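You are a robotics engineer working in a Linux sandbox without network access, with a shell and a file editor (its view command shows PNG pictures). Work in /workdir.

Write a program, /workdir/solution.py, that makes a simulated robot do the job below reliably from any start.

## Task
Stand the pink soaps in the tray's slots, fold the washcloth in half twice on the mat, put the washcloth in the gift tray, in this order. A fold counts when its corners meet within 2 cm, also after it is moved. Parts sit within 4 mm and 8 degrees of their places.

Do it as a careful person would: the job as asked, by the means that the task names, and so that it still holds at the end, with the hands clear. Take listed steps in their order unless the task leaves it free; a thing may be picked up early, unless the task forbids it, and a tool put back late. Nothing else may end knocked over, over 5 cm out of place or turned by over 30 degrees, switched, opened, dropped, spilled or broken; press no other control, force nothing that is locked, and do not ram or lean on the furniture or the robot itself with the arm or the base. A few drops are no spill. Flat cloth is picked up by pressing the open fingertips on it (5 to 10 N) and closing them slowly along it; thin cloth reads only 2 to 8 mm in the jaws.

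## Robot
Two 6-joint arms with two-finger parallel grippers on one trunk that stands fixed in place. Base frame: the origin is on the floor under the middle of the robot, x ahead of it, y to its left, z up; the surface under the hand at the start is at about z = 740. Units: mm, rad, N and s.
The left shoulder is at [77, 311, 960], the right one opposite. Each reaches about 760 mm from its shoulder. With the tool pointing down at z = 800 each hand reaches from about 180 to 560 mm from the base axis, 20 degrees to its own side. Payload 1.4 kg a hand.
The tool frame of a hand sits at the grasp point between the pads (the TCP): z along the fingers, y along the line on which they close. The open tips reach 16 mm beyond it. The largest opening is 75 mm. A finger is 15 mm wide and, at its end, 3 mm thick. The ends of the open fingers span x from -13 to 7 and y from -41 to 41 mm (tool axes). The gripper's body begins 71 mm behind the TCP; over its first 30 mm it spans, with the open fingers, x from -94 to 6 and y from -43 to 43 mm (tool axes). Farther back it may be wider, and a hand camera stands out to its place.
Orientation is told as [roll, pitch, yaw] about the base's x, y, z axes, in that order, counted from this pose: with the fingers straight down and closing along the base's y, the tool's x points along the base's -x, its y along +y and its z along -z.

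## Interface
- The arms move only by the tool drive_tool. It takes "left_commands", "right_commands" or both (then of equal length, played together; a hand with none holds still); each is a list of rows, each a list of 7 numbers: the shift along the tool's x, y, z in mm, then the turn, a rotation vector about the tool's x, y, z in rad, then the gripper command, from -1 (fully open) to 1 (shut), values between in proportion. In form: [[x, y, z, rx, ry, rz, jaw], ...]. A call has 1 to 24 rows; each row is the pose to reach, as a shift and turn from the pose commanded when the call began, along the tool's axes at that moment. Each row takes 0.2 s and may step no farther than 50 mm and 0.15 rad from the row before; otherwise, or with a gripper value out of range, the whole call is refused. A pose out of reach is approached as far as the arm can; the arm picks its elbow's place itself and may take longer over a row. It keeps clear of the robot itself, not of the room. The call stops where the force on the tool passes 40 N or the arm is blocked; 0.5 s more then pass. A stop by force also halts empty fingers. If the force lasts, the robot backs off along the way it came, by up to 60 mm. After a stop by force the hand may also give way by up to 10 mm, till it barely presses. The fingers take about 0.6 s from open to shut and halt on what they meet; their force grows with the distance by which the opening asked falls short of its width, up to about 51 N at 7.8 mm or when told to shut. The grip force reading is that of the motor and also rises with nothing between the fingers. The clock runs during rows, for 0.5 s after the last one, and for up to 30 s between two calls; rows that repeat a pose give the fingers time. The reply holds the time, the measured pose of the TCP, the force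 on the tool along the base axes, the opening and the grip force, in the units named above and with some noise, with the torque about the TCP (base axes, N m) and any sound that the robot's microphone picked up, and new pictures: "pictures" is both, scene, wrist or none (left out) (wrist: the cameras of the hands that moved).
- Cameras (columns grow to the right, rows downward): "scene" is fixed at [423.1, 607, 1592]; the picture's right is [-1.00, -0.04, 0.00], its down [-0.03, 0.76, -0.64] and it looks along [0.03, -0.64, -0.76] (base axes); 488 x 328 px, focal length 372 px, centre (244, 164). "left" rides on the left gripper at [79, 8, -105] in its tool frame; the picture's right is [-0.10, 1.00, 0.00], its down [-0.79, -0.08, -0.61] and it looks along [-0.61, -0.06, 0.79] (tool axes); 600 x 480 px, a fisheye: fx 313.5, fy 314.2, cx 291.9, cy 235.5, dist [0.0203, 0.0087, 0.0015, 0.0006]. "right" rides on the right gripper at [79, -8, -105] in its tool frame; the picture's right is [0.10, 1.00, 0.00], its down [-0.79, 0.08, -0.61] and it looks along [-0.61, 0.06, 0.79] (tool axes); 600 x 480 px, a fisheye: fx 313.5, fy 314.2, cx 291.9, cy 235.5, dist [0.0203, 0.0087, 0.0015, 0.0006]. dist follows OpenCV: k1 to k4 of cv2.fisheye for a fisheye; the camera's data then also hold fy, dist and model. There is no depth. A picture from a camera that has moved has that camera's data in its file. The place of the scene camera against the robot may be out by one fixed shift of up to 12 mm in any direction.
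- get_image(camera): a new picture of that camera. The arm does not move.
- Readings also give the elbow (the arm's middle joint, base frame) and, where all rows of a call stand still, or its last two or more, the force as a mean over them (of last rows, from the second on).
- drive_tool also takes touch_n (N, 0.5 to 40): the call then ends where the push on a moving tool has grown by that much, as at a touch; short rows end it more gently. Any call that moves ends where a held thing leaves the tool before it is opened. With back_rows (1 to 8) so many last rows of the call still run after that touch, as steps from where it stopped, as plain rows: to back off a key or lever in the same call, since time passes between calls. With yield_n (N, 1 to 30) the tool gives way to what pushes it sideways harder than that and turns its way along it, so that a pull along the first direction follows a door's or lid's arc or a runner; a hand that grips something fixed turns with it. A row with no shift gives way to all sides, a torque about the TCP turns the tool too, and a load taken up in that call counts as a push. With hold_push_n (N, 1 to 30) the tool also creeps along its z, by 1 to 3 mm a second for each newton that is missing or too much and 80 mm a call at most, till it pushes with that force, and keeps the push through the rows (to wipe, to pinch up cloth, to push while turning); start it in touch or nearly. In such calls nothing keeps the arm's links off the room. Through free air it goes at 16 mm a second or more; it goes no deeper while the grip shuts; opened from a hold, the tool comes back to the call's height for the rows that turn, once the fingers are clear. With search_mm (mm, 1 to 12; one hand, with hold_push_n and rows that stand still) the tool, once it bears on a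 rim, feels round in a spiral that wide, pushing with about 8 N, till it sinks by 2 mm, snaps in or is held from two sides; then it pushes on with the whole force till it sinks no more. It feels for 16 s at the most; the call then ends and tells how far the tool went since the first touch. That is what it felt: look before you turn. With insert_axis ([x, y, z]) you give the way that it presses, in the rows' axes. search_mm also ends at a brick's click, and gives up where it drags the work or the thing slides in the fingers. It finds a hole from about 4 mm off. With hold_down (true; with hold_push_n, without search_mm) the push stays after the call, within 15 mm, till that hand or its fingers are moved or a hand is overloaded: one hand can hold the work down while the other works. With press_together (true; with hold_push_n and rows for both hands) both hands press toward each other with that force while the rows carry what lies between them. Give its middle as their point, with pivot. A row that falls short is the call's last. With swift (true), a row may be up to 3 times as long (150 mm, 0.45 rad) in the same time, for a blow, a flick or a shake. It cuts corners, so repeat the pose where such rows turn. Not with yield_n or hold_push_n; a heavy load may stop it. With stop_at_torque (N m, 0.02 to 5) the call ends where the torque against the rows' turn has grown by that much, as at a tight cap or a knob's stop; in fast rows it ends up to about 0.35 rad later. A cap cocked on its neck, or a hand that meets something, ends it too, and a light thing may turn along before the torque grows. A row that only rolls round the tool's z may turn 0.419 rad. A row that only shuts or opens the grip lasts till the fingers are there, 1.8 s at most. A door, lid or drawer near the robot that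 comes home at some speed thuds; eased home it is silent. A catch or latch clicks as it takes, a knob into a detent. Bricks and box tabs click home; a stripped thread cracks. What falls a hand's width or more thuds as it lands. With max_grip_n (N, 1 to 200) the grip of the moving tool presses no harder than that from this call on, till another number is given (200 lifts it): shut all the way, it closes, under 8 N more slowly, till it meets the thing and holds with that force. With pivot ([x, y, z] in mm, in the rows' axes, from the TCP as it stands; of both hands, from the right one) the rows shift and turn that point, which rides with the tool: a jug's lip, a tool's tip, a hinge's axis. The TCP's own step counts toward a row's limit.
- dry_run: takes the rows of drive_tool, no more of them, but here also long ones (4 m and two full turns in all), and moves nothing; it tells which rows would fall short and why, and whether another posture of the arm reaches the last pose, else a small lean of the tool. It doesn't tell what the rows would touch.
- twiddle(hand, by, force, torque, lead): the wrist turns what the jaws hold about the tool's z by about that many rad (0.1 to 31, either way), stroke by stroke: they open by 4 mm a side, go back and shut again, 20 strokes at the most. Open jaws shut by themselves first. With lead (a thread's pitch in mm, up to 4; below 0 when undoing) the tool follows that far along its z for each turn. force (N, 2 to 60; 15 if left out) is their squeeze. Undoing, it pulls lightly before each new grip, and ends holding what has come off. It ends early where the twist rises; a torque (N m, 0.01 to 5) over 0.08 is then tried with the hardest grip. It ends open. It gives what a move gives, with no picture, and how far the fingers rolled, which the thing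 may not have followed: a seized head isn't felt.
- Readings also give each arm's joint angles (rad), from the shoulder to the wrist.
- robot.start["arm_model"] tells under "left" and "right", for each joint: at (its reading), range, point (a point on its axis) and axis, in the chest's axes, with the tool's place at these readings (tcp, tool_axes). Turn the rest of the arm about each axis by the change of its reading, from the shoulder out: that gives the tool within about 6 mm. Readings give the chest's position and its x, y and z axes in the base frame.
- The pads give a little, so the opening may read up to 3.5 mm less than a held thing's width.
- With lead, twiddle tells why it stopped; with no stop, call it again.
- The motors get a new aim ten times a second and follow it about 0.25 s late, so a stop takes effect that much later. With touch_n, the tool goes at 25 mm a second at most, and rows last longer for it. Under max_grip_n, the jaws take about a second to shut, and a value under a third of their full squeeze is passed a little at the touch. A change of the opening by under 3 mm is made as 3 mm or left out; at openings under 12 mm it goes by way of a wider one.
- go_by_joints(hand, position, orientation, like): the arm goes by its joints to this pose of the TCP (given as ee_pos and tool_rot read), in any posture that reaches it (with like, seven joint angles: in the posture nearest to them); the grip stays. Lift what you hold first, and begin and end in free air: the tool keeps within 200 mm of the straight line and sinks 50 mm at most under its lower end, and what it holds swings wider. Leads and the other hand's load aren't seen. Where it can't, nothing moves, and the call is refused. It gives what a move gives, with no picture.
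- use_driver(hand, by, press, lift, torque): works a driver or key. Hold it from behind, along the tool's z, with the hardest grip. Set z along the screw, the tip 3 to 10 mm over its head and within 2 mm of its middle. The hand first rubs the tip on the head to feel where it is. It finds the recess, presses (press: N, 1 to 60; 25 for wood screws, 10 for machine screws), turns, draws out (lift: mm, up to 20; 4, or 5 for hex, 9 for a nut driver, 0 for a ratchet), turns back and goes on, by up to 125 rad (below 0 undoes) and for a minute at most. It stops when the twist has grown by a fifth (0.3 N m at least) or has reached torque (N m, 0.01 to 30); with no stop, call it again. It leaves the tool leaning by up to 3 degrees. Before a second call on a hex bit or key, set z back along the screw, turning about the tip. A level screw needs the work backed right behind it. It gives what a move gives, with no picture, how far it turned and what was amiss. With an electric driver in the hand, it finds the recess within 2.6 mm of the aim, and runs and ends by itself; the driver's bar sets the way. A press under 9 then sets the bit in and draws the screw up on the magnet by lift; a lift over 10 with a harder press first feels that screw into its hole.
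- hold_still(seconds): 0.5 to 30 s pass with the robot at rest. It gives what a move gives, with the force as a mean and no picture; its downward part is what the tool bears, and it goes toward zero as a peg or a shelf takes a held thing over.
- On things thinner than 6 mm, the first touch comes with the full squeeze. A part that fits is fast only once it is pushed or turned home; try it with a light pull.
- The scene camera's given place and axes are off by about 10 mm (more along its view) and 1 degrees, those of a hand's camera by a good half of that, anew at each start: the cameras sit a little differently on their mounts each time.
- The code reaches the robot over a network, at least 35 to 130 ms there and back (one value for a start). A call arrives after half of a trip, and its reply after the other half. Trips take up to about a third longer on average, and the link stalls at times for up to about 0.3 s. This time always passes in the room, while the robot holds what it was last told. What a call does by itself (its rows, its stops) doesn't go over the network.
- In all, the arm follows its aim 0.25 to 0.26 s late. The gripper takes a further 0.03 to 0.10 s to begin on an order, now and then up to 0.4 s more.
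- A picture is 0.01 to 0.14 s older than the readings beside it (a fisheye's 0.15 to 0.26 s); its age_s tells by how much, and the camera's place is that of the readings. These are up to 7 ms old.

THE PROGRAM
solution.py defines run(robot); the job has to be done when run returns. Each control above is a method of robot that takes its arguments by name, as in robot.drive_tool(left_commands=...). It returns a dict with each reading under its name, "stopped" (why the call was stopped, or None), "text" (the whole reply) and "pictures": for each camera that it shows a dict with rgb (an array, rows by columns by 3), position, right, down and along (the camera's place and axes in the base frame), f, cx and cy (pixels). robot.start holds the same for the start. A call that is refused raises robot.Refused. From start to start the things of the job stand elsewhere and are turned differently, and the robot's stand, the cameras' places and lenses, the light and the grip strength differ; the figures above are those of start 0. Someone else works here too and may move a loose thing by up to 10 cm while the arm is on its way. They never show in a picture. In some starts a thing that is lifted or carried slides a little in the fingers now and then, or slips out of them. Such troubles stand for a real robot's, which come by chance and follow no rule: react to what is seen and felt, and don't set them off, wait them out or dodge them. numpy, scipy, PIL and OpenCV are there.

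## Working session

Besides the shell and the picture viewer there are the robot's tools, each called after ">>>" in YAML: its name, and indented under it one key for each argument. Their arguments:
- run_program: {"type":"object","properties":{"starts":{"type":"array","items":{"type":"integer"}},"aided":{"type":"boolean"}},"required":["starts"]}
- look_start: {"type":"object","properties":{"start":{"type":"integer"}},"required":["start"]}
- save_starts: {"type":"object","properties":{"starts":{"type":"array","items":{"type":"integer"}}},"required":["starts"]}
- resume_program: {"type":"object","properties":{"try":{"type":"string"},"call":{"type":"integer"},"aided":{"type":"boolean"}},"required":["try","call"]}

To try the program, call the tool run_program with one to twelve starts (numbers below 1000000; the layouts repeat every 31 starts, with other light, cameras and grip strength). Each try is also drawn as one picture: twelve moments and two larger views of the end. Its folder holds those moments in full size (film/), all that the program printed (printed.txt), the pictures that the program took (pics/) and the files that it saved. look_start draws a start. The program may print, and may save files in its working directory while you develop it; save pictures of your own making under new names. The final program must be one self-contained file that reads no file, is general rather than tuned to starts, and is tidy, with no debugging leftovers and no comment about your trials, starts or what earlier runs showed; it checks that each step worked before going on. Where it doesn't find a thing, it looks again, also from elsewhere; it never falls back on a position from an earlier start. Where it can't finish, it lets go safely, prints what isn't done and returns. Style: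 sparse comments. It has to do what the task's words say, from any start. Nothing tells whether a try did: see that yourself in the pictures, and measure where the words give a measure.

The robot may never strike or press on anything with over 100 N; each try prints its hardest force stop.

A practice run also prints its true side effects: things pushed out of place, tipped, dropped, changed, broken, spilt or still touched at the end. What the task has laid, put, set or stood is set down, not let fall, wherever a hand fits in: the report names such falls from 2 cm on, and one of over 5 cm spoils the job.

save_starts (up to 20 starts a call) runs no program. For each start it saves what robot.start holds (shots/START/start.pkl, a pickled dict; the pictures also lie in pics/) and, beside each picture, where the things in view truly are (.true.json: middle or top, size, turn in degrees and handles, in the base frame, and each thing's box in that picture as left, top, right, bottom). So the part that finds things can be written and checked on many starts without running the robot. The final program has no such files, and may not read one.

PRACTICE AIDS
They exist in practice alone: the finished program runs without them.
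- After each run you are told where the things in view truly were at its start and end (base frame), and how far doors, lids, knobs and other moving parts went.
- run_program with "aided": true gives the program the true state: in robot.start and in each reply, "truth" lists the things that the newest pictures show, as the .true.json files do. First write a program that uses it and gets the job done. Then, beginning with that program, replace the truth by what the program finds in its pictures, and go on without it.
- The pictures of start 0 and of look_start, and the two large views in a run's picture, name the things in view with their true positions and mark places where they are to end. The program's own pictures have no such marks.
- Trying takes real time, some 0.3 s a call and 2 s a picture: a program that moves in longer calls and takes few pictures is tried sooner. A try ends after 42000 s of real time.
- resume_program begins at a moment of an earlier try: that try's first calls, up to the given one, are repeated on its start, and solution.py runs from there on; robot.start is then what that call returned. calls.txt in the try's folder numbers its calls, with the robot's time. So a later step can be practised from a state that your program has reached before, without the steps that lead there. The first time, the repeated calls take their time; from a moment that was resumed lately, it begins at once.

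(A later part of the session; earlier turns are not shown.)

```bash
cd /workdir && sed -n 180,218p src/c_robot.py; cat src/d_soaps.py
```

```text
    def gap(self, joints):
        """The room between the two arms at these joint angles; an arm that isn't named stays where it is."""
        (a, first), (b, second) = (arm.body(joints.get(arm, arm.q)) for arm in self.arms)
        some = (first > 0) | (np.arange(len(first)) % 8 == 3), (second > 0) | (np.arange(len(second)) % 8 == 3)
        apart = norm(a[..., some[0], None, :] - b[..., None, some[1], :])
        return (apart - np.maximum(first[some[0], None], 8) - np.maximum(second[some[1]], 8)).min((-1, -2))

    def call(self, control, **arguments):
        reply = getattr(self.robot, control)(**arguments)
        _T['n'] += 1; _T['t'] = reply.get('time_s', _T['t']); _T['truth'] = reply.get('truth') or _T.get('truth')  #dev
        if reply['stopped'] or 'reach' in reply['text'] or 'sound' in reply['text'] or 'heard' in reply['text']: note('  !', [l for l in reply['text'].split('\n') if not l.startswith(('left_', 'right_', 'chest', 'time', 'left joints', 'right joints'))])  #dev
        if "left_ee_pos" in reply:
            for arm in self.arms:
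                arm.read(reply)
        return reply

    def play(self, paths, jaws=None, pushes=None, **options):
        """Play rows of joint angles. Openings and pushes are given for each row, or reached evenly. False if stopped."""
        count = len(next(iter(paths.values())))
        rows = {}
        for arm, path in paths.items():
            jaw, push = (jaws or {}).get(arm, arm.jaw), np.asarray((pushes or {}).get(arm, arm.push), float)
            rows[arm] = list(zip(path, jaw if np.ndim(jaw) else np.linspace(arm.jaw, jaw, count + 1)[1:],
                                 push if push.ndim > 1 else np.linspace(arm.push, push, count + 1)[1:]))
        for part in np.array_split(np.arange(count), np.ceil(count / 24)):
            origins = {arm: arm.aim for arm in paths}
            commands = {arm.name + "_commands": [arm.row(origins[arm], *rows[arm][i]) for i in part] for arm in paths}
            if self.call("drive_tool", **commands, **options)["stopped"]:
                for arm in paths:
                    arm.restart()
                return False
        return True

    def stay(self, arms, rows, jaws=None, pushes=None, **options):
        return self.play({arm: [arm.goal] * rows for arm in arms}, jaws, pushes, **options)

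    def path_through(self, arm, poses):
        """Joint angles along straight lines from the hand's target through some poses."""
# ---------------------------------------------------------------- planning the soaps' ways

HOVER = 60.0
SOAP_GRIP_N = 30
GRASP_KINDS = [(across, lean) for across in (0, 1) for lean in np.radians(np.arange(-50, 66, 5))]
STANDING_TWINS = rot_z(np.array([0, np.pi]))
LYING_TWINS = np.array([rot_y(a) @ twin for a in np.arange(4) * np.pi / 2 for twin in STANDING_TWINS])
NO_LOAD = np.zeros((0, 3))


def grasp_on_soap(across, lean):
    """The tool's pose in the soap's frame, with the fingers on its broad faces or across its width."""
    R = hand_turn(across * np.pi / 2, lean)
    return np.array([0, 0, 20.0]) - 9 * R[:, 2] * [1, 1, 0], R


def grasp_width(across):
    return 2 * SOAP_HALF[1 - across]


def slot_pose(tray, index):
    """Where a soap is when it stands in a slot."""
    return compose(tray, (np.array([SLOT_X, SLOT_YS[index], TRAY_FLOOR + SOAP_HALF[2]]), np.eye(3)))


def tray_box(tray):
    return Box(compose(tray, (UP * TRAY_HEIGHT / 2, np.eye(3))), [*TRAY_HALF, TRAY_HEIGHT / 2])


def grasp_costs(rig, arm, places, twins, grasp, width, things):
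    """How awkward a grasp is at each twin of each place of a soap."""
    p, R = np.array([place[0] for place in places]), np.array([place[1] for place in places])
    pose = compose((p[:, None], R[:, None] @ twins), grasp)
    low, high = (arm.joints(shifted(pose, z * UP)) for z in (0, HOVER))
    margin = np.minimum(joint_margin(low), joint_margin(high))
    costs, fine = np.full(margin.shape, np.inf), margin > 0.04
    if fine.any():
        centres, radii = arm.body(low[fine], width + 20, NO_LOAD)
        room = np.minimum(rig.room((centres + np.where(radii > 0, 0, 9)[:, None] * UP, radii), things),
                          rig.room(arm.body(high[fine], width + 20, NO_LOAD), things))
        cost = 0.6 * np.arccos(-grasp[1][2, 2]) ** 2 + 8 * np.maximum(0.3 - margin[fine], 0) + 0.4 * np.maximum(9 - room, 0)
        costs[fine] = np.where(room > 3, cost + width / 300, np.inf)
    return costs


def resting_places(mat, things):
    """Free, level places on the bench where a soap can be stood on its way."""
    places = []
    for x, y in itertools.product(np.arange(-130, 240, 35), np.arange(-400, 300, 35)):
        centre, edge = to_world(mat, [x, y, 0]), max(abs(x), abs(y)) - MAT_HALF
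        if abs(edge) > 32 and all(thing.gap(at_height(centre, 750)) > 52 for thing in things):
            centre[2] = (MAT_Z if edge < 0 else TABLE_Z) + SOAP_HALF[2]
            places += [(centre, rot_z(yaw)) for yaw in np.arange(6) * np.pi / 6]
    return places


class Ways:
    """The easiest ways into one slot, straight or by standing a soap down and taking it anew."""

    def __init__(self, rig, slot, things):
        self.rig, self.things = rig, things
        self.places = [slot] + resting_places(rig.mat, things)
        self.grasps = [(arm, grasp_on_soap(*kind), grasp_width(kind[0])) for arm in rig.arms for kind in GRASP_KINDS]
        costs = np.array([grasp_costs(rig, arm, self.places, STANDING_TWINS, *rest, things).min(1) for arm, *rest in self.grasps])
        self.from_place = np.r_[0.0, np.full(len(self.places) - 1, np.inf)]
        for _ in range(3):
            self.from_place[1:] = 2.0 + (costs[:, 1:] + (costs + self.from_place).min(1)[:, None]).min(0)
        self.from_grasp = (costs + self.from_place).min(1)

    def pick(self, soap, things):
        """The whole cost, the arm, the twin of the soap's pose, the grasp on that and its width."""
        twins = STANDING_TWINS if abs(soap[1][2, 1]) < 0.7 else LYING_TWINS
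        costs = np.array([grasp_costs(self.rig, arm, [soap], twins, *rest, things)[0] for arm, *rest in self.grasps])
        costs += self.from_grasp[:, None]
        index, twin = np.unravel_index(costs.argmin(), costs.shape)
        arm, grasp, width = self.grasps[index]
        return costs.min(), arm, (soap[0], soap[1] @ twins[twin]), grasp, width

    def place(self, arm, grasp, width):
        """Where to stand a soap that is held so, and whether that is the slot; None if nowhere."""
        costs = grasp_costs(self.rig, arm, self.places, STANDING_TWINS, grasp, width, self.things) + np.minimum(self.from_place, 50)[:, None]
        index, twin = np.unravel_index(costs.argmin(), costs.shape)
        centre, R = self.places[index]
        return ((centre, R @ STANDING_TWINS[twin]), index == 0) if np.isfinite(costs.min()) else None


# ---------------------------------------------------------------- the soaps

SLOT_DEPTH = TRAY_HEIGHT - TRAY_FLOOR
SLOT_SEARCH = [(0, 0), (0, 0), (2.5, 0), (-2.5, 0), (0, 2), (0, -2), (5, 0), (-5, 0), (2.5, 2), (-2.5, -2), (2.5, -2), (-2.5, 2)]


class Soaps:
    """Stands the soaps in the tray's slots."""

    def __init__(self, rig):
        self.rig = rig
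        self.tray, self.filled, self.loose, self.heaps = None, [], [], []
        self.held = self.grasp = None

    def run(self):
        surprises = 0
        self.take_stock()
        while len(self.filled) < len(SLOT_YS):
            try:
                self.advance()
                if len(self.filled) == len(SLOT_YS):
                    self.inspect_tray()
            except Surprise as surprise:
                note('SURPRISE', surprise)  #dev
                surprises += 1
                if surprises > 14:
                    raise Trouble(str(surprise))
                self.take_stock()

    def things(self, without=None):
        soaps = [slot_pose(self.tray, i) for i in self.filled] + [soap for soap in self.loose if soap is not without]
        return [tray_box(self.tray)] + self.heaps + [Box(soap, SOAP_HALF) for soap in soaps]

    def inspect_tray(self):
        """Find the tray and which of its slots are filled; gives the views taken."""
        rig = self.rig
        rig.park(*rig.arms)
        views = [rig.scene_view()]
        first = find_tray(views, self.tray, self.filled)
        spots = [pose[0] for pose in (first and first.pose, self.tray) if pose]
        for spot in spots + [to_world(rig.mat, [x, -290, 0]) for x in (0, 150, -100)]:
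            close = rig.look(rig.right, at_height(spot, 765), 320, 3, 140)
            views += close
            fit = find_tray(close, self.tray, self.filled) if close else None
            keep_views('tray', views, fit and fit.pose)  #dev
            if fit:
                snap_fit('tray', fit, 260, 1)  #dev
                self.tray = fit.pose
                self.filled = [i for i in range(len(SLOT_YS)) if self.slot_is_filled(close, i)]
                note('tray', show_pose(self.tray), fit.support, fit.in_sight, self.filled)  #dev
                rig.park(rig.right)
                return views
        raise Trouble("the tray was not found")

    def slot_is_filled(self, views, index):
        soap = slot_pose(self.tray, index)
        points = to_world(soap, np.array(list(itertools.product((-20, 0, 20), (-7, 7), (8, 22)))))[None]
        cover = hull(views, [soap_mask(view, norm(view.pose[0] - soap[0])) for view in views], points, 0.5).mean()
        note('  slot cover', index, cover)  #dev
        return cover > 0.65

    def take_stock(self):
        rig = self.rig
        views = self.inspect_tray()
        wanted = len(SLOT_YS) - len(self.filled) - (self.held is not None)
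        outlooks = [(rig.left, -80, 270), (rig.left, 90, 260), (rig.left, 0, 60), (rig.right, 120, -60), (rig.right, -80, -200), (rig.left, 0, 420)]
        for count, (arm, x, y) in enumerate(outlooks):
            rig.park(rig.other(arm))
            views += rig.look(arm, to_world(rig.mat, [x, y, 20]), 330, 2, 110)
            if count:
                self.loose = [soap for soap in find_soaps(views) if all(norm(soap[0] - slot_pose(self.tray, i)[0]) > 20 for i in self.filled)]
                if len(self.loose) >= wanted:
                    break
        keep_views('stock', views, self.tray, self.loose)  #dev
        self.heaps = [find_heap(views, [view.yellow() for view in views], 785),
                      find_heap(views, [cv2.morphologyEx(view.green(), cv2.MORPH_CLOSE, disc(12)) for view in views], 772)]

    def advance(self):
        """Bring one soap into a slot, or a step nearer to it."""
        rig = self.rig
        if not self.loose and self.held is None:
            raise Surprise("no more soaps were found")
        empty = [i for i in range(len(SLOT_YS)) if i not in self.filled]
        for slot in sorted(empty, key=lambda i: -norm(slot_pose(self.tray, i)[0] - arm_base(-1))):
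            ways = Ways(rig, slot_pose(self.tray, slot), self.things())
            if self.held is not None:
                break
            picks = [ways.pick(soap, self.things(soap)) for soap in self.loose]
            best = int(np.argmin([pick[0] for pick in picks]))
            if np.isfinite(picks[best][0]):
                note('PICK slot', slot, picks[best][0], picks[best][1].name, show_pose(picks[best][2]), picks[best][4], np.degrees(np.arccos(-picks[best][3][1][2, 2])))  #dev
                self.loose.pop(best)
                self.take(*picks[best][1:])
                ways.things = self.things()
                break
        else:
            raise Trouble("no soap can be brought to the slots that are still empty")
        arm, width, in_hand = self.held
        target = ways.place(arm, inverse(in_hand), width) or ways.place(arm, self.grasp, width)
        if target is None:
            raise Trouble("there is nowhere to stand the soap that is held")
        note('PLACE', show_pose(target[0]), target[1])  #dev
        if target[1]:
            self.insert(target[0], slot)
        else:
            self.stand_down(target[0])

    def take(self, arm, soap, grasp, width):
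        rig = self.rig
        rig.park(rig.other(arm))
        rig.swing({arm: arm.joints(shifted(compose(soap, grasp), HOVER * UP))}, {arm: width + 20})
        view = rig.view(arm)
        fit = fit_resting_soap([view], soap, 4, (14, 9, 6, 4, 3, 3))
        keep_views('hover', [view], soap)  #dev
        if fit is None or norm(fit.pose[0] - soap[0]) > 12:
            raise Surprise("a soap is no longer where it was")
        note('hover', diff(fit.pose, soap), fit.support, fit.in_sight, fit.cover)  #dev
        soap = fit.pose
        pose = compose(soap, grasp)
        rig.settle({arm: shifted(pose, 32 * UP)}, 1.5)
        if not rig.follow({arm: [pose]}, 14) or arm.pose[0][2] > pose[0][2] + 9:
            self.withdraw(arm, pose)
            raise Surprise("the fingers met something on the way to a soap")
        rig.stay([arm], 6, {arm: [0] * 6}, max_grip_n=SOAP_GRIP_N)
        note('gripped', arm.width, diff(arm.pose, pose))  #dev
        if abs(arm.width - width + 1) > 4:
            rig.stay([arm], 3, {arm: min(arm.width + 20, FULL_OPENING)})
            self.withdraw(arm, pose)
            raise Surprise("the fingers missed a soap")
        self.grasp = grasp
        self.hold(arm, width, self.squared(compose(inverse(arm.pose), soap), grasp))
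        self.withdraw(arm, pose)
        self.check_grip()

    @staticmethod
    def squared(in_hand, grasp):
        """A soap's pose in the hand once the fingers have centred it and turned it to their faces."""
        ideal = inverse(grasp)[1]
        return in_hand[0] * [1, 0, 1], rot_y(rotvec(in_hand[1] @ ideal.T)[1]) @ ideal

    def hold(self, arm, width, in_hand):
        self.held, arm.load = (arm, width, in_hand), Box(in_hand, SOAP_HALF).corners()

    def withdraw(self, arm, pose):
        self.rig.follow({arm: [shifted(pose, HOVER * UP)]}, 18, pushes={arm: np.zeros(3)})

    def check_grip(self):
        arm, width, _ = self.held
        if abs(arm.width - width + 1) > 4:
            self.held, arm.load = None, NO_LOAD
            self.rig.stay([arm], 3, {arm: FULL_OPENING})
            raise Surprise("a soap slipped out of the fingers")

    def measure_held(self):
        """Look at the soap in the hand; gives the view."""
        self.check_grip()
        arm, width, in_hand = self.held
        view = self.rig.view(arm)
        keep_views('over', [view], arm.pose, in_hand, self.tray)  #dev
        fit = fit_held_soap(view, compose(arm.pose, in_hand), arm.pose)
        snap_fit('held', fit, 130)  #dev
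        self.hold(arm, width, compose(inverse(arm.pose), fit.pose))
        return view

    def hover_over(self, target):
        """Carry the soap over a place and look at both."""
        arm, _, in_hand = self.held
        self.rig.swing({arm: arm.joints(shifted(compose(target, inverse(in_hand)), HOVER * UP))})
        return self.measure_held()

    def let_go(self, pose):
        arm, width, _ = self.held
        self.rig.stay([arm], 4, {arm: width + 14}, {arm: np.zeros(3)})
        self.held, arm.load = None, NO_LOAD
        self.withdraw(arm, pose)

    def stand_down(self, target):
        rig, arm = self.rig, self.held[0]
        view = self.hover_over(target)
        around = Grid(target[0], 30, 3).points(TABLE_Z + 2)
        if view.look_up((1 - view.plain()) * view.lit * view.open, around).mean() > 0.2:
            raise Surprise("something lies where a soap was to be stood")
        pose = compose(target, inverse(self.held[2]))
        rig.follow({arm: [shifted(pose, 10 * UP)]}, 18)
        rig.follow({arm: [pose]}, 6, pushes={arm: -2.5 * UP})
        soap = compose(arm.pose, self.held[2])
        note('stood', diff(soap, target))  #dev
        self.let_go(pose)
        self.loose.append((at_height(soap[0], target[0][2]), rot_z(heading(soap[1][:, 0]))))

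    def insert(self, target, slot):
        rig, arm = self.rig, self.held[0]
        model = functools.partial(tray_model, filled=self.filled)
        for offset in SLOT_SEARCH:
            view = self.hover_over(target)
            fit = Fit([view], model, self.tray, [4, 4, 1.5, 0.005, 0.005, 0.02], (10, 6, 4, 3, 3))
            snap_fit('slot', fit, False, 1)  #dev
            note('slot', offset, diff(fit.pose, self.tray), fit.support, fit.in_sight)  #dev
            if fit.support < max(25, 0.25 * fit.in_sight):
                raise Surprise("the tray is no longer where it was")
            place = compose(compose(fit.pose, compose(inverse(self.tray), target)), (np.array([*offset, 0.0]), np.eye(3)))
            pose = compose(place, inverse(self.held[2]))
            rig.settle({arm: shifted(pose, (SLOT_DEPTH + 5) * UP)}, 0.7, 4)
            entered = rig.follow({arm: [shifted(pose, (SLOT_DEPTH - 12) * UP)]}, 6) and arm.pose[0][2] < pose[0][2] + SLOT_DEPTH - 5.5
            note('entering', diff(compose(arm.pose, self.held[2]), place), arm.force)  #dev
            if entered and rig.follow({arm: [pose]}, 6, pushes={arm: -3 * UP}) and arm.pose[0][2] < pose[0][2] + 6:
                note('seated', diff(compose(arm.pose, self.held[2]), place), arm.force)  #dev
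                self.check_grip()
                self.let_go(pose)
                if not self.slot_is_filled([rig.view(arm)], slot):
                    raise Surprise("a soap did not stay in its slot")
                self.filled.append(slot)
                return
            self.withdraw(arm, pose)
        raise Surprise("a soap does not go into its slot")
```

```bash
cd /workdir && cat src/e_cloth_sight.py src/f_cloth_plan.py
```

```text
# ---------------------------------------------------------------- seeing the cloth
# A frame of the cloth is [x, y, heading, hand]; hand is 1, or -1 where its y axis is mirrored.
# A stop of the fingers is [x, y, z, the heading along which they close].

CLOTH_HALF = 137.75
FLAT, HALF, QUARTER = CLOTH_HALF * np.array([[1, 1], [0.5, 1], [0.5, 0.5]])
LAYER = 6.0


def direction(angle):
    return np.stack([np.cos(angle), np.sin(angle)], -1)


def placed(frames, stops, z=MAT_Z):
    """Stops that are given in the cloth's frame, in the base frame; for one frame or many."""
    x, y, turn, hand = np.moveaxis(np.asarray(frames, float), -1, 0)[..., None]
    a, b, height, closing = np.asarray(stops, float).T
    c, s = np.cos(turn), np.sin(turn)
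    return np.stack(np.broadcast_arrays(x + c * a - s * hand * b, y + s * a + c * hand * b, z + height, turn + hand * closing), -1)


def moved(frames, along=0.0, across=0.0, turn=0.0, hand=1):
    """Frames shifted along their own axes, turned and mirrored."""
    stop = placed(frames, [[along, across, 0, turn]])[..., 0, :]
    return np.stack([stop[..., 0], stop[..., 1], stop[..., 3], np.asarray(frames)[..., 3] * hand], -1)


def rim(half, step=8.0, inset=10.0):
    """Stops round a rectangle, heading out of it; and for each the side that it is on."""
    stops = []
    for side in range(4):
        out, reach, span = direction(side * np.pi / 2), half[side % 2], half[1 - side % 2] - inset
        stops += [[*(reach * out + t * out[::-1] * [-1, 1]), 0, side * np.pi / 2] for t in np.linspace(-span, span, int(2 * span / step) + 1)]
    return np.array(stops), np.round(np.array(stops)[:, 3] / (np.pi / 2)).astype(int)


class Outline:
    """The cloth as seen from above in some views, at the height of its edges."""

    def __init__(self, views, near, z):
        self.grid, self.z = Grid(near, np.array([320, 320]), 1.25), z
        points = self.grid.points(z)
        seen = np.array([view.look_up(view.open, points) for view in views]) > 0.99
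        share = np.where(seen, [view.look_up(view.yellow(), points) for view in views], 1).min(0) * seen.any(0)
        labels, count = ndimage.label(cv2.morphologyEx((share > 0.5).astype(np.uint8), cv2.MORPH_OPEN, disc(2)))
        if count == 0:
            raise Surprise("the washcloth was not found")
        self.mask = ndimage.binary_fill_holes(labels == np.bincount(labels.ravel())[1:].argmax() + 1)
        self.depth = ndimage.distance_transform_edt(self.mask) * self.grid.step
        self.area = self.mask.sum() * self.grid.step ** 2
        self.centre = self.grid.xy[self.mask].mean(0)
        contour = max(cv2.findContours(self.mask.astype(np.uint8), cv2.RETR_EXTERNAL, cv2.CHAIN_APPROX_NONE)[0], key=len)[:, 0, ::-1]
        self.whole = ndimage.minimum_filter(seen.any(0), 7, mode="constant")[tuple(contour.T)].mean() > 0.99
        contour = ndimage.gaussian_filter1d(self.grid.place(contour), 1.5, axis=0, mode="wrap")
        length = np.r_[0, np.cumsum(norm(np.diff(contour, axis=0)))]
        self.contour = np.array([np.interp(np.arange(0, length[-1]), length, axis) for axis in contour.T]).T

    def beyond(self, stops, reach=30.0):
        """How far beyond each stop, along its heading, the cloth ends."""
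        steps = np.arange(0.25 - reach, reach, 0.5)[:, None]
        return 0.5 * self.grid.read(self.mask, stops[:, None, :2] + steps * direction(stops[:, 3])[:, None]).sum(1) - reach

    def fit(self, frame, stops):
        """The frame in which the stops lie on the outline, and how far that is from each."""
        slopes = np.c_[direction(stops[:, 3]), stops[:, 0] * np.sin(stops[:, 3]) - stops[:, 1] * np.cos(stops[:, 3])]
        for scale in (20, 10, 5, 3, 2, 2):
            miss = self.beyond(placed(frame, stops))
            weights = 1 / np.sqrt(1 + (miss / scale) ** 2)
            frame = moved(frame, *np.linalg.lstsq(slopes * weights[:, None], miss * weights, rcond=1e-4)[0])
        return frame, self.beyond(placed(frame, stops))

    def extremes(self):
        """The four points of the outline that span the most."""
        hull = cv2.convexHull(self.contour[::3].astype(np.float32))[:, 0]
        spans = hull - hull[:, None]
        areas = spans[:, :, None, 0] * spans[:, None, :, 1] - spans[:, :, None, 1] * spans[:, None, :, 0]
        i, j = np.unravel_index(np.ptp(areas, axis=2).argmax(), areas.shape[:2])
        return hull[[i, j, areas[i, j].argmax(), areas[i, j].argmin()]]

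    def flat_frame(self, laid):
        """If the cloth is smooth from the edge that trailed to its middle: the frame with that line for its y axis, and its length."""
        stops = rim(FLAT, 4, 8)[0]
        stops = stops[stops[:, 0] < 30]
        frame = self.fit(np.r_[self.centre, laid[2:]], stops)[0]
        ends, worst = [], 0
        for sign in (1, -1):
            own, miss = self.fit(frame, stops[sign * stops[:, 1] > 85])
            ends.append(placed(own, [[0, sign * CLOTH_HALF, 0, 0]])[0, :2])
            worst = max(worst, np.percentile(np.abs(miss), 90), 30 * abs(wrap(own[2] - frame[2])))
            note('  flat?', own, np.percentile(np.abs(miss), [50, 90, 100]), placed(own, [[-CLOTH_HALF, sign * CLOTH_HALF, 0, 0]])[0, :2])  #dev
        note('  flat?', worst, norm(ends[0] - ends[1]) - 2 * CLOTH_HALF, self.area / (2 * CLOTH_HALF) ** 2)  #dev
        if worst < 3.5 and abs(norm(ends[0] - ends[1]) - 2 * CLOTH_HALF) < 14 and self.area > 3.3 * CLOTH_HALF ** 2:
            return np.r_[np.mean(ends, axis=0), heading(ends[0] - ends[1]) - laid[3] * np.pi / 2, laid[3]], norm(ends[0] - ends[1])
        return None

    def folded_frame(self, guess, half, creases):
        """The frame of a folded cloth that lies about as guessed, laid along its creases; and how far each side is off."""
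        stops, side = rim(half, 5, 22)
        frame = np.r_[self.centre, guess[2:]]
        for _ in range(2):
            frame = self.fit(frame, stops[np.isin(side, creases)])[0]
            miss = self.beyond(placed(frame, stops))
            off = np.array([np.median(miss[side == k]) for k in range(4)])
        note('  folded?', frame, off, [np.percentile(miss[side == k], [5, 95]).round().tolist() for k in range(4)])  #dev
        return frame, off

    def corners(self):
        """What may be corners of the cloth: place, heading into the cloth and doubt, the likeliest first."""
        def chord(first, last):
            return np.roll(self.contour, -last, axis=0) - np.roll(self.contour, -first, axis=0)

        def between(a, b):
            return np.abs(wrap(heading(a) - heading(b)))

        ahead, behind = unit(chord(6, 26)), unit(chord(-6, -26))
        inward = unit(ahead + behind)
        bend = sum(between(chord(6 * s, 20 * s), chord(20 * s, 42 * s)) for s in (1, -1))
        blunt = np.abs(between(chord(0, 9), chord(0, -9)) - between(ahead, behind))
        doubt = 2 * np.abs(between(ahead, behind) - np.pi / 2) + 0.7 * bend + 1.5 * blunt
        doubt += np.minimum(norm(self.contour[:, None] - self.extremes()).min(1) / 30, 1)
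        doubt[self.grid.read(self.depth, self.contour + 25 * inward) < 8] = np.inf
        best = np.nonzero((doubt == ndimage.minimum_filter1d(doubt, 61, mode="wrap")) & (doubt < 4.0))[0]
        return [(self.contour[i], heading(inward[i]), doubt[i]) for i in best[np.argsort(doubt[best])]]

    def agrees_with(self, view):
        """Whether a later view shows the cloth in the same place."""
        points = self.grid.points(self.z)
        there = (self.depth > 8) & view.sees(points)
        return there.sum() < 300 or view.look_up(np.maximum(view.yellow(), 1 - view.lit), points)[there].mean() > 0.93


# ---------------------------------------------------------------- planning the hands' ways with the cloth

LEANS = np.radians(np.arange(-20, 61, 10))
FIRST_FOLD_OFFSET = 7.5
FIRST_FOLD_SKEW = 2.2
SECOND_FOLD_LANDING = 89.0


class Grip:
    """A way of taking cloth. The fingers are set down `opening` apart within a `tolerance`, press with `force` and shut on `layers`.

    With a tilt, the outer finger stands lower, on the mat, and sweeps the cloth's end up to the inner one.
    The hand may take so many `turns` about the vertical, and `stiffness` is the cost of twisting what it holds.
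    The stops head from the inner finger to the outer one.
    """

    def __init__(self, opening, force, tilt, layers, tolerance, turns=2, stiffness=8.0):
        self.opening, self.force, self.tilt, self.layers, self.tolerance = opening, force, tilt, layers, tolerance
        self.turn, self.lean = np.array(list(itertools.product(np.arange(turns) * 2 * np.pi / turns, LEANS))).T
        twist, askew = np.abs(wrap(self.turn - self.turn[:, None])), np.abs(wrap(self.turn, np.pi))[:, None]
        self.change = stiffness * (3 * twist ** 2 + (self.lean - self.lean[:, None]) ** 2) + 2 * askew ** 2
        self.change[(twist > 1.7) | (askew > 0.6)] = np.inf

    def postures(self, stops):
        """For each way of holding the hand, the stops as rows of x, y, z, yaw, lean and roll."""
        x, y, z, closing = np.moveaxis(stops, -1, 0)[..., None, :]
        turn, lean = self.turn[:, None], self.lean[:, None]
        return np.stack(np.broadcast_arrays(x, y, z, closing + turn - np.pi / 2, lean, -self.tilt * np.cos(turn)), -1)

    def opened(self, row, width):
        """The row from which the fingers, at that width, shut onto the given one."""
        if not self.tilt:
            return row
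        out = -np.sign(row[5]) * direction(row[3] + np.pi / 2)
        return row + np.r_[out * (max(width, 8) / 2 - 4), np.sin(self.tilt) * max(width, 8) / 2, 0, 0, 0]


CORNER_GRIP = Grip(50, 7, 0.1, 1, 6, turns=12, stiffness=0.12)
EDGE_GRIP = Grip(45, 7, 0.0, 1, 1.0)
END_GRIP = Grip(62, 8, 0.14, 2, 1.5)
STACK_GRIP = Grip(75, 10, 0.2, 4, 4)


def fingers_at(rows):
    """The tool's poses with the lowest edge of the shut fingertips at these rows."""
    R = rot_z(rows[..., 3]) @ rot_x(rows[..., 5]) @ rot_y(-rows[..., 4]) @ TOOL_DOWN
    return rows[..., :3] - turned(R, FINGERTIP) + 7.5 * np.abs(R[..., 2:, 0]) * UP, R


def raised(row, by):
    return row + np.r_[by * UP, 0, 0, 0]


def in_between(rows, count=4):
    marks = np.linspace(0, len(rows) - 1, count * (len(rows) - 1) + 1)
    return np.array([np.interp(marks, np.arange(len(rows)), column) for column in rows.T]).T


class Task:
    """What one hand is to do: take the cloth and lift it through some stops, then lead it through others."""

    def __init__(self, arm, grip, take, lead):
        self.arm, self.grip = arm, grip
        self.take, self.lead = grip.postures(take), grip.postures(lead)
        self.take_costs, self.lead_costs = self.strain(self.take), self.strain(self.lead)

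    def strain(self, rows):
        margin = self.arm.margin(fingers_at(rows)).min(-1)
        return np.where(margin > 0.06, 0.5 * self.grip.lean ** 2 + 4 * np.maximum(0.35 - margin, 0), np.inf)

    def cost(self):
        return ((self.take_costs[..., :, None] + self.grip.change).min(-2) + self.lead_costs).min(-1)

    def routes(self, rig, things, count):
        """The easiest routes that are in reach and clear of things: cost, rows and joint angles."""
        arm, grip, found = self.arm, self.grip, []
        costs = self.take_costs[:, None] + grip.change + self.lead_costs
        for _ in range(12 * count):
            take, lead = np.unravel_index(costs.argmin(), costs.shape)
            if len(found) == count or costs[take, lead] > 6:
                break
            rows = np.vstack([self.take[take], self.lead[lead]])
            bearing = np.unwrap(heading(rows[:, :2] - arm_base(arm.side)[:2]))
            rows[:, 3] = bearing + wrap(rows[:, 3] - bearing)
            start = grip.opened(rows[0], grip.opening)
            q = arm.joints(fingers_at(np.vstack([raised(start, 70), start, in_between(rows), raised(rows[-1], 70)])))
            fine = joint_margin(q) > 0.03
            if fine.all():
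                centres, radii = arm.body(q, grip.opening)
                fine = rig.room((centres + np.where(radii > 0, 0, 18)[:, None] * UP, radii), things) > 4
                fine &= rig.room((centres, radii), things, floor=0) > 4
            if fine.all():
                found.append((costs[take, lead], rows, q))
                costs[np.ix_(grip.turn == grip.turn[take], grip.turn == grip.turn[lead])] += 0.3
            if not fine[:2].all():
                costs[take] = np.inf
            if not fine[-4:].all():
                costs[:, lead] = np.inf
            costs[take, lead] = np.inf
        return found


def joint_cost(tasks):
    """The cost of two hands' tasks, with what it costs where one hand is in the other arm's way."""
    cost = sum(task.cost() for task in tasks)
    for mine, other in (tasks, tasks[::-1]):
        base = arm_base(other.arm.side)[:2]
        for rows in ("take", "lead"):
            hand, reach = (getattr(task, rows)[..., 0, :, :2] - base for task in (mine, other))
            along = np.clip((hand * reach).sum(-1) / (reach * reach).sum(-1), 0, 1)
            cost = cost + np.maximum(190 - norm(hand - along[..., None] * reach).min(-1), 0) / 40
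    return cost


def plan_tasks(rig, tasks, things):
    """The easiest routes for one hand or for two at once: their cost and each arm's rows; None if there are none."""
    choices = [task.routes(rig, things, 1 if len(tasks) == 1 else 8) for task in tasks]
    for choice in sorted(itertools.product(*choices), key=lambda routes: sum(route[0] for route in routes)):
        joints = {task.arm: route[2] for task, route in zip(tasks, choice)}
        if rig.gap({**{arm: rig.rest_joints(arm) for arm in rig.arms}, **joints}).min() > 22:
            return sum(route[0] for route in choice), {task.arm: route[1] for task, route in zip(tasks, choice)}
    return None


def cheapest(count, options, costs):
    order = np.argsort(costs)[:count]
    return options[order], costs[order]


def best_plan(rig, options, costs, tasks_for, things, tries=25):
    """Of the cheapest options, the first that the hands can carry out: its cost, itself and their rows; None if none."""
    for index in np.argsort(costs)[:tries]:
        plan = plan_tasks(rig, tasks_for(options[index]), things) if np.isfinite(costs[index]) else None
        if plan:
            note('  plan', getattr(options[index], 'name', options[index]), 'cost', costs[index], plan[0], [(a.name, np.degrees(r[[0, -1], 3:5]).round().tolist()) for a, r in plan[1].items()])  #dev
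            return costs[index], options[index], plan[1]
    return None


def corner_stops(corner, lift):
    place, inward, _ = corner
    return placed([*place, inward, 1], [[30, 0, 0, np.pi], [30, 0, lift, np.pi]])


def spreading(arm, corner, flat, hand):
    """A corner's way while the cloth is hung up by two and laid out along the frame's x axis.

    The cloth turns over unless the frame is of the given hand.
    """
    way = [(-125, 110, 280), (-105, 110, 225), (-35, 110, 145), (60, 110, 65), (115, 112, 28), (115, 112, 12)]
    lead = placed(flat, [(x, arm.side * y, z, arm.side * np.pi / 4) for x, y, z in way])
    lead[..., 3] += np.pi * (np.asarray(flat)[..., 3:] != hand)
    return Task(arm, CORNER_GRIP, corner_stops(corner, 110), lead)


def dragging(arm, corner, frame, lift):
    """The way of a part of the cloth by which one hand draws the rest along the frame's x axis."""
    way = [(130 - lift, lift), (140 - 0.5 * lift, 0.5 * lift), (150, 14)]
    return Task(arm, CORNER_GRIP, corner_stops(corner, min(lift, 110)), placed(frame, [(x, 0, z, 0) for x, z in way]))


def first_fold(arm, flat, half, width=2 * CLOTH_HALF, end=0):
    """Lifted by the ends of its middle line, the cloth hangs doubled; it is laid along the frame's x axis.

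    The inner layer creeps out in the second fold, so the line is skewed to leave it short at the end that is carried then.
    """
    x, y = FIRST_FOLD_SKEW * end * arm.side - FIRST_FOLD_OFFSET, arm.side * (CLOTH_HALF - 18)
    take = placed(flat, [(x, arm.side * (width / 2 - 18), 0, 0), (x, y, 150, 0)])
    way = [(-60, 150), (-50, 115), (-20, 90), (30, 50), (54, 12)]
    return Task(arm, EDGE_GRIP, take, placed(half, [(along, y, z, 0) for along, z in way]))


def second_fold(arm, half):
    """The end on the frame's y axis is carried over in an arc onto the other."""
    arc = [(4 + 86 * np.cos(t), 86 * np.sin(t)) for t in np.radians([25, 55, 90, 125, 150])]
    stops = placed(half, [(-8, y, z, np.pi / 2) for y, z in [(CLOTH_HALF - 44, 0)] + arc + [(-SECOND_FOLD_LANDING, 26)]])
    return Task(arm, END_GRIP, stops[..., :2, :], stops[..., 2:, :])


def into_tray(arm, quarter, bed, z):
    """The stack hangs from the end with its corners, which is on the frame's -y side, and is laid into the tray."""
    take = placed(quarter, [(-13, y, height, -np.pi / 2) for y, height in ((-12, 0), (-6, 50), (14, 150))])
    lead = placed(bed, [(-13, y, height, -np.pi / 2) for y, height in ((55, 147), (45, 100), (15, 60), (-20, 25), (-20, 8))], z)
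    return Task(arm, STACK_GRIP, take, lead)
```

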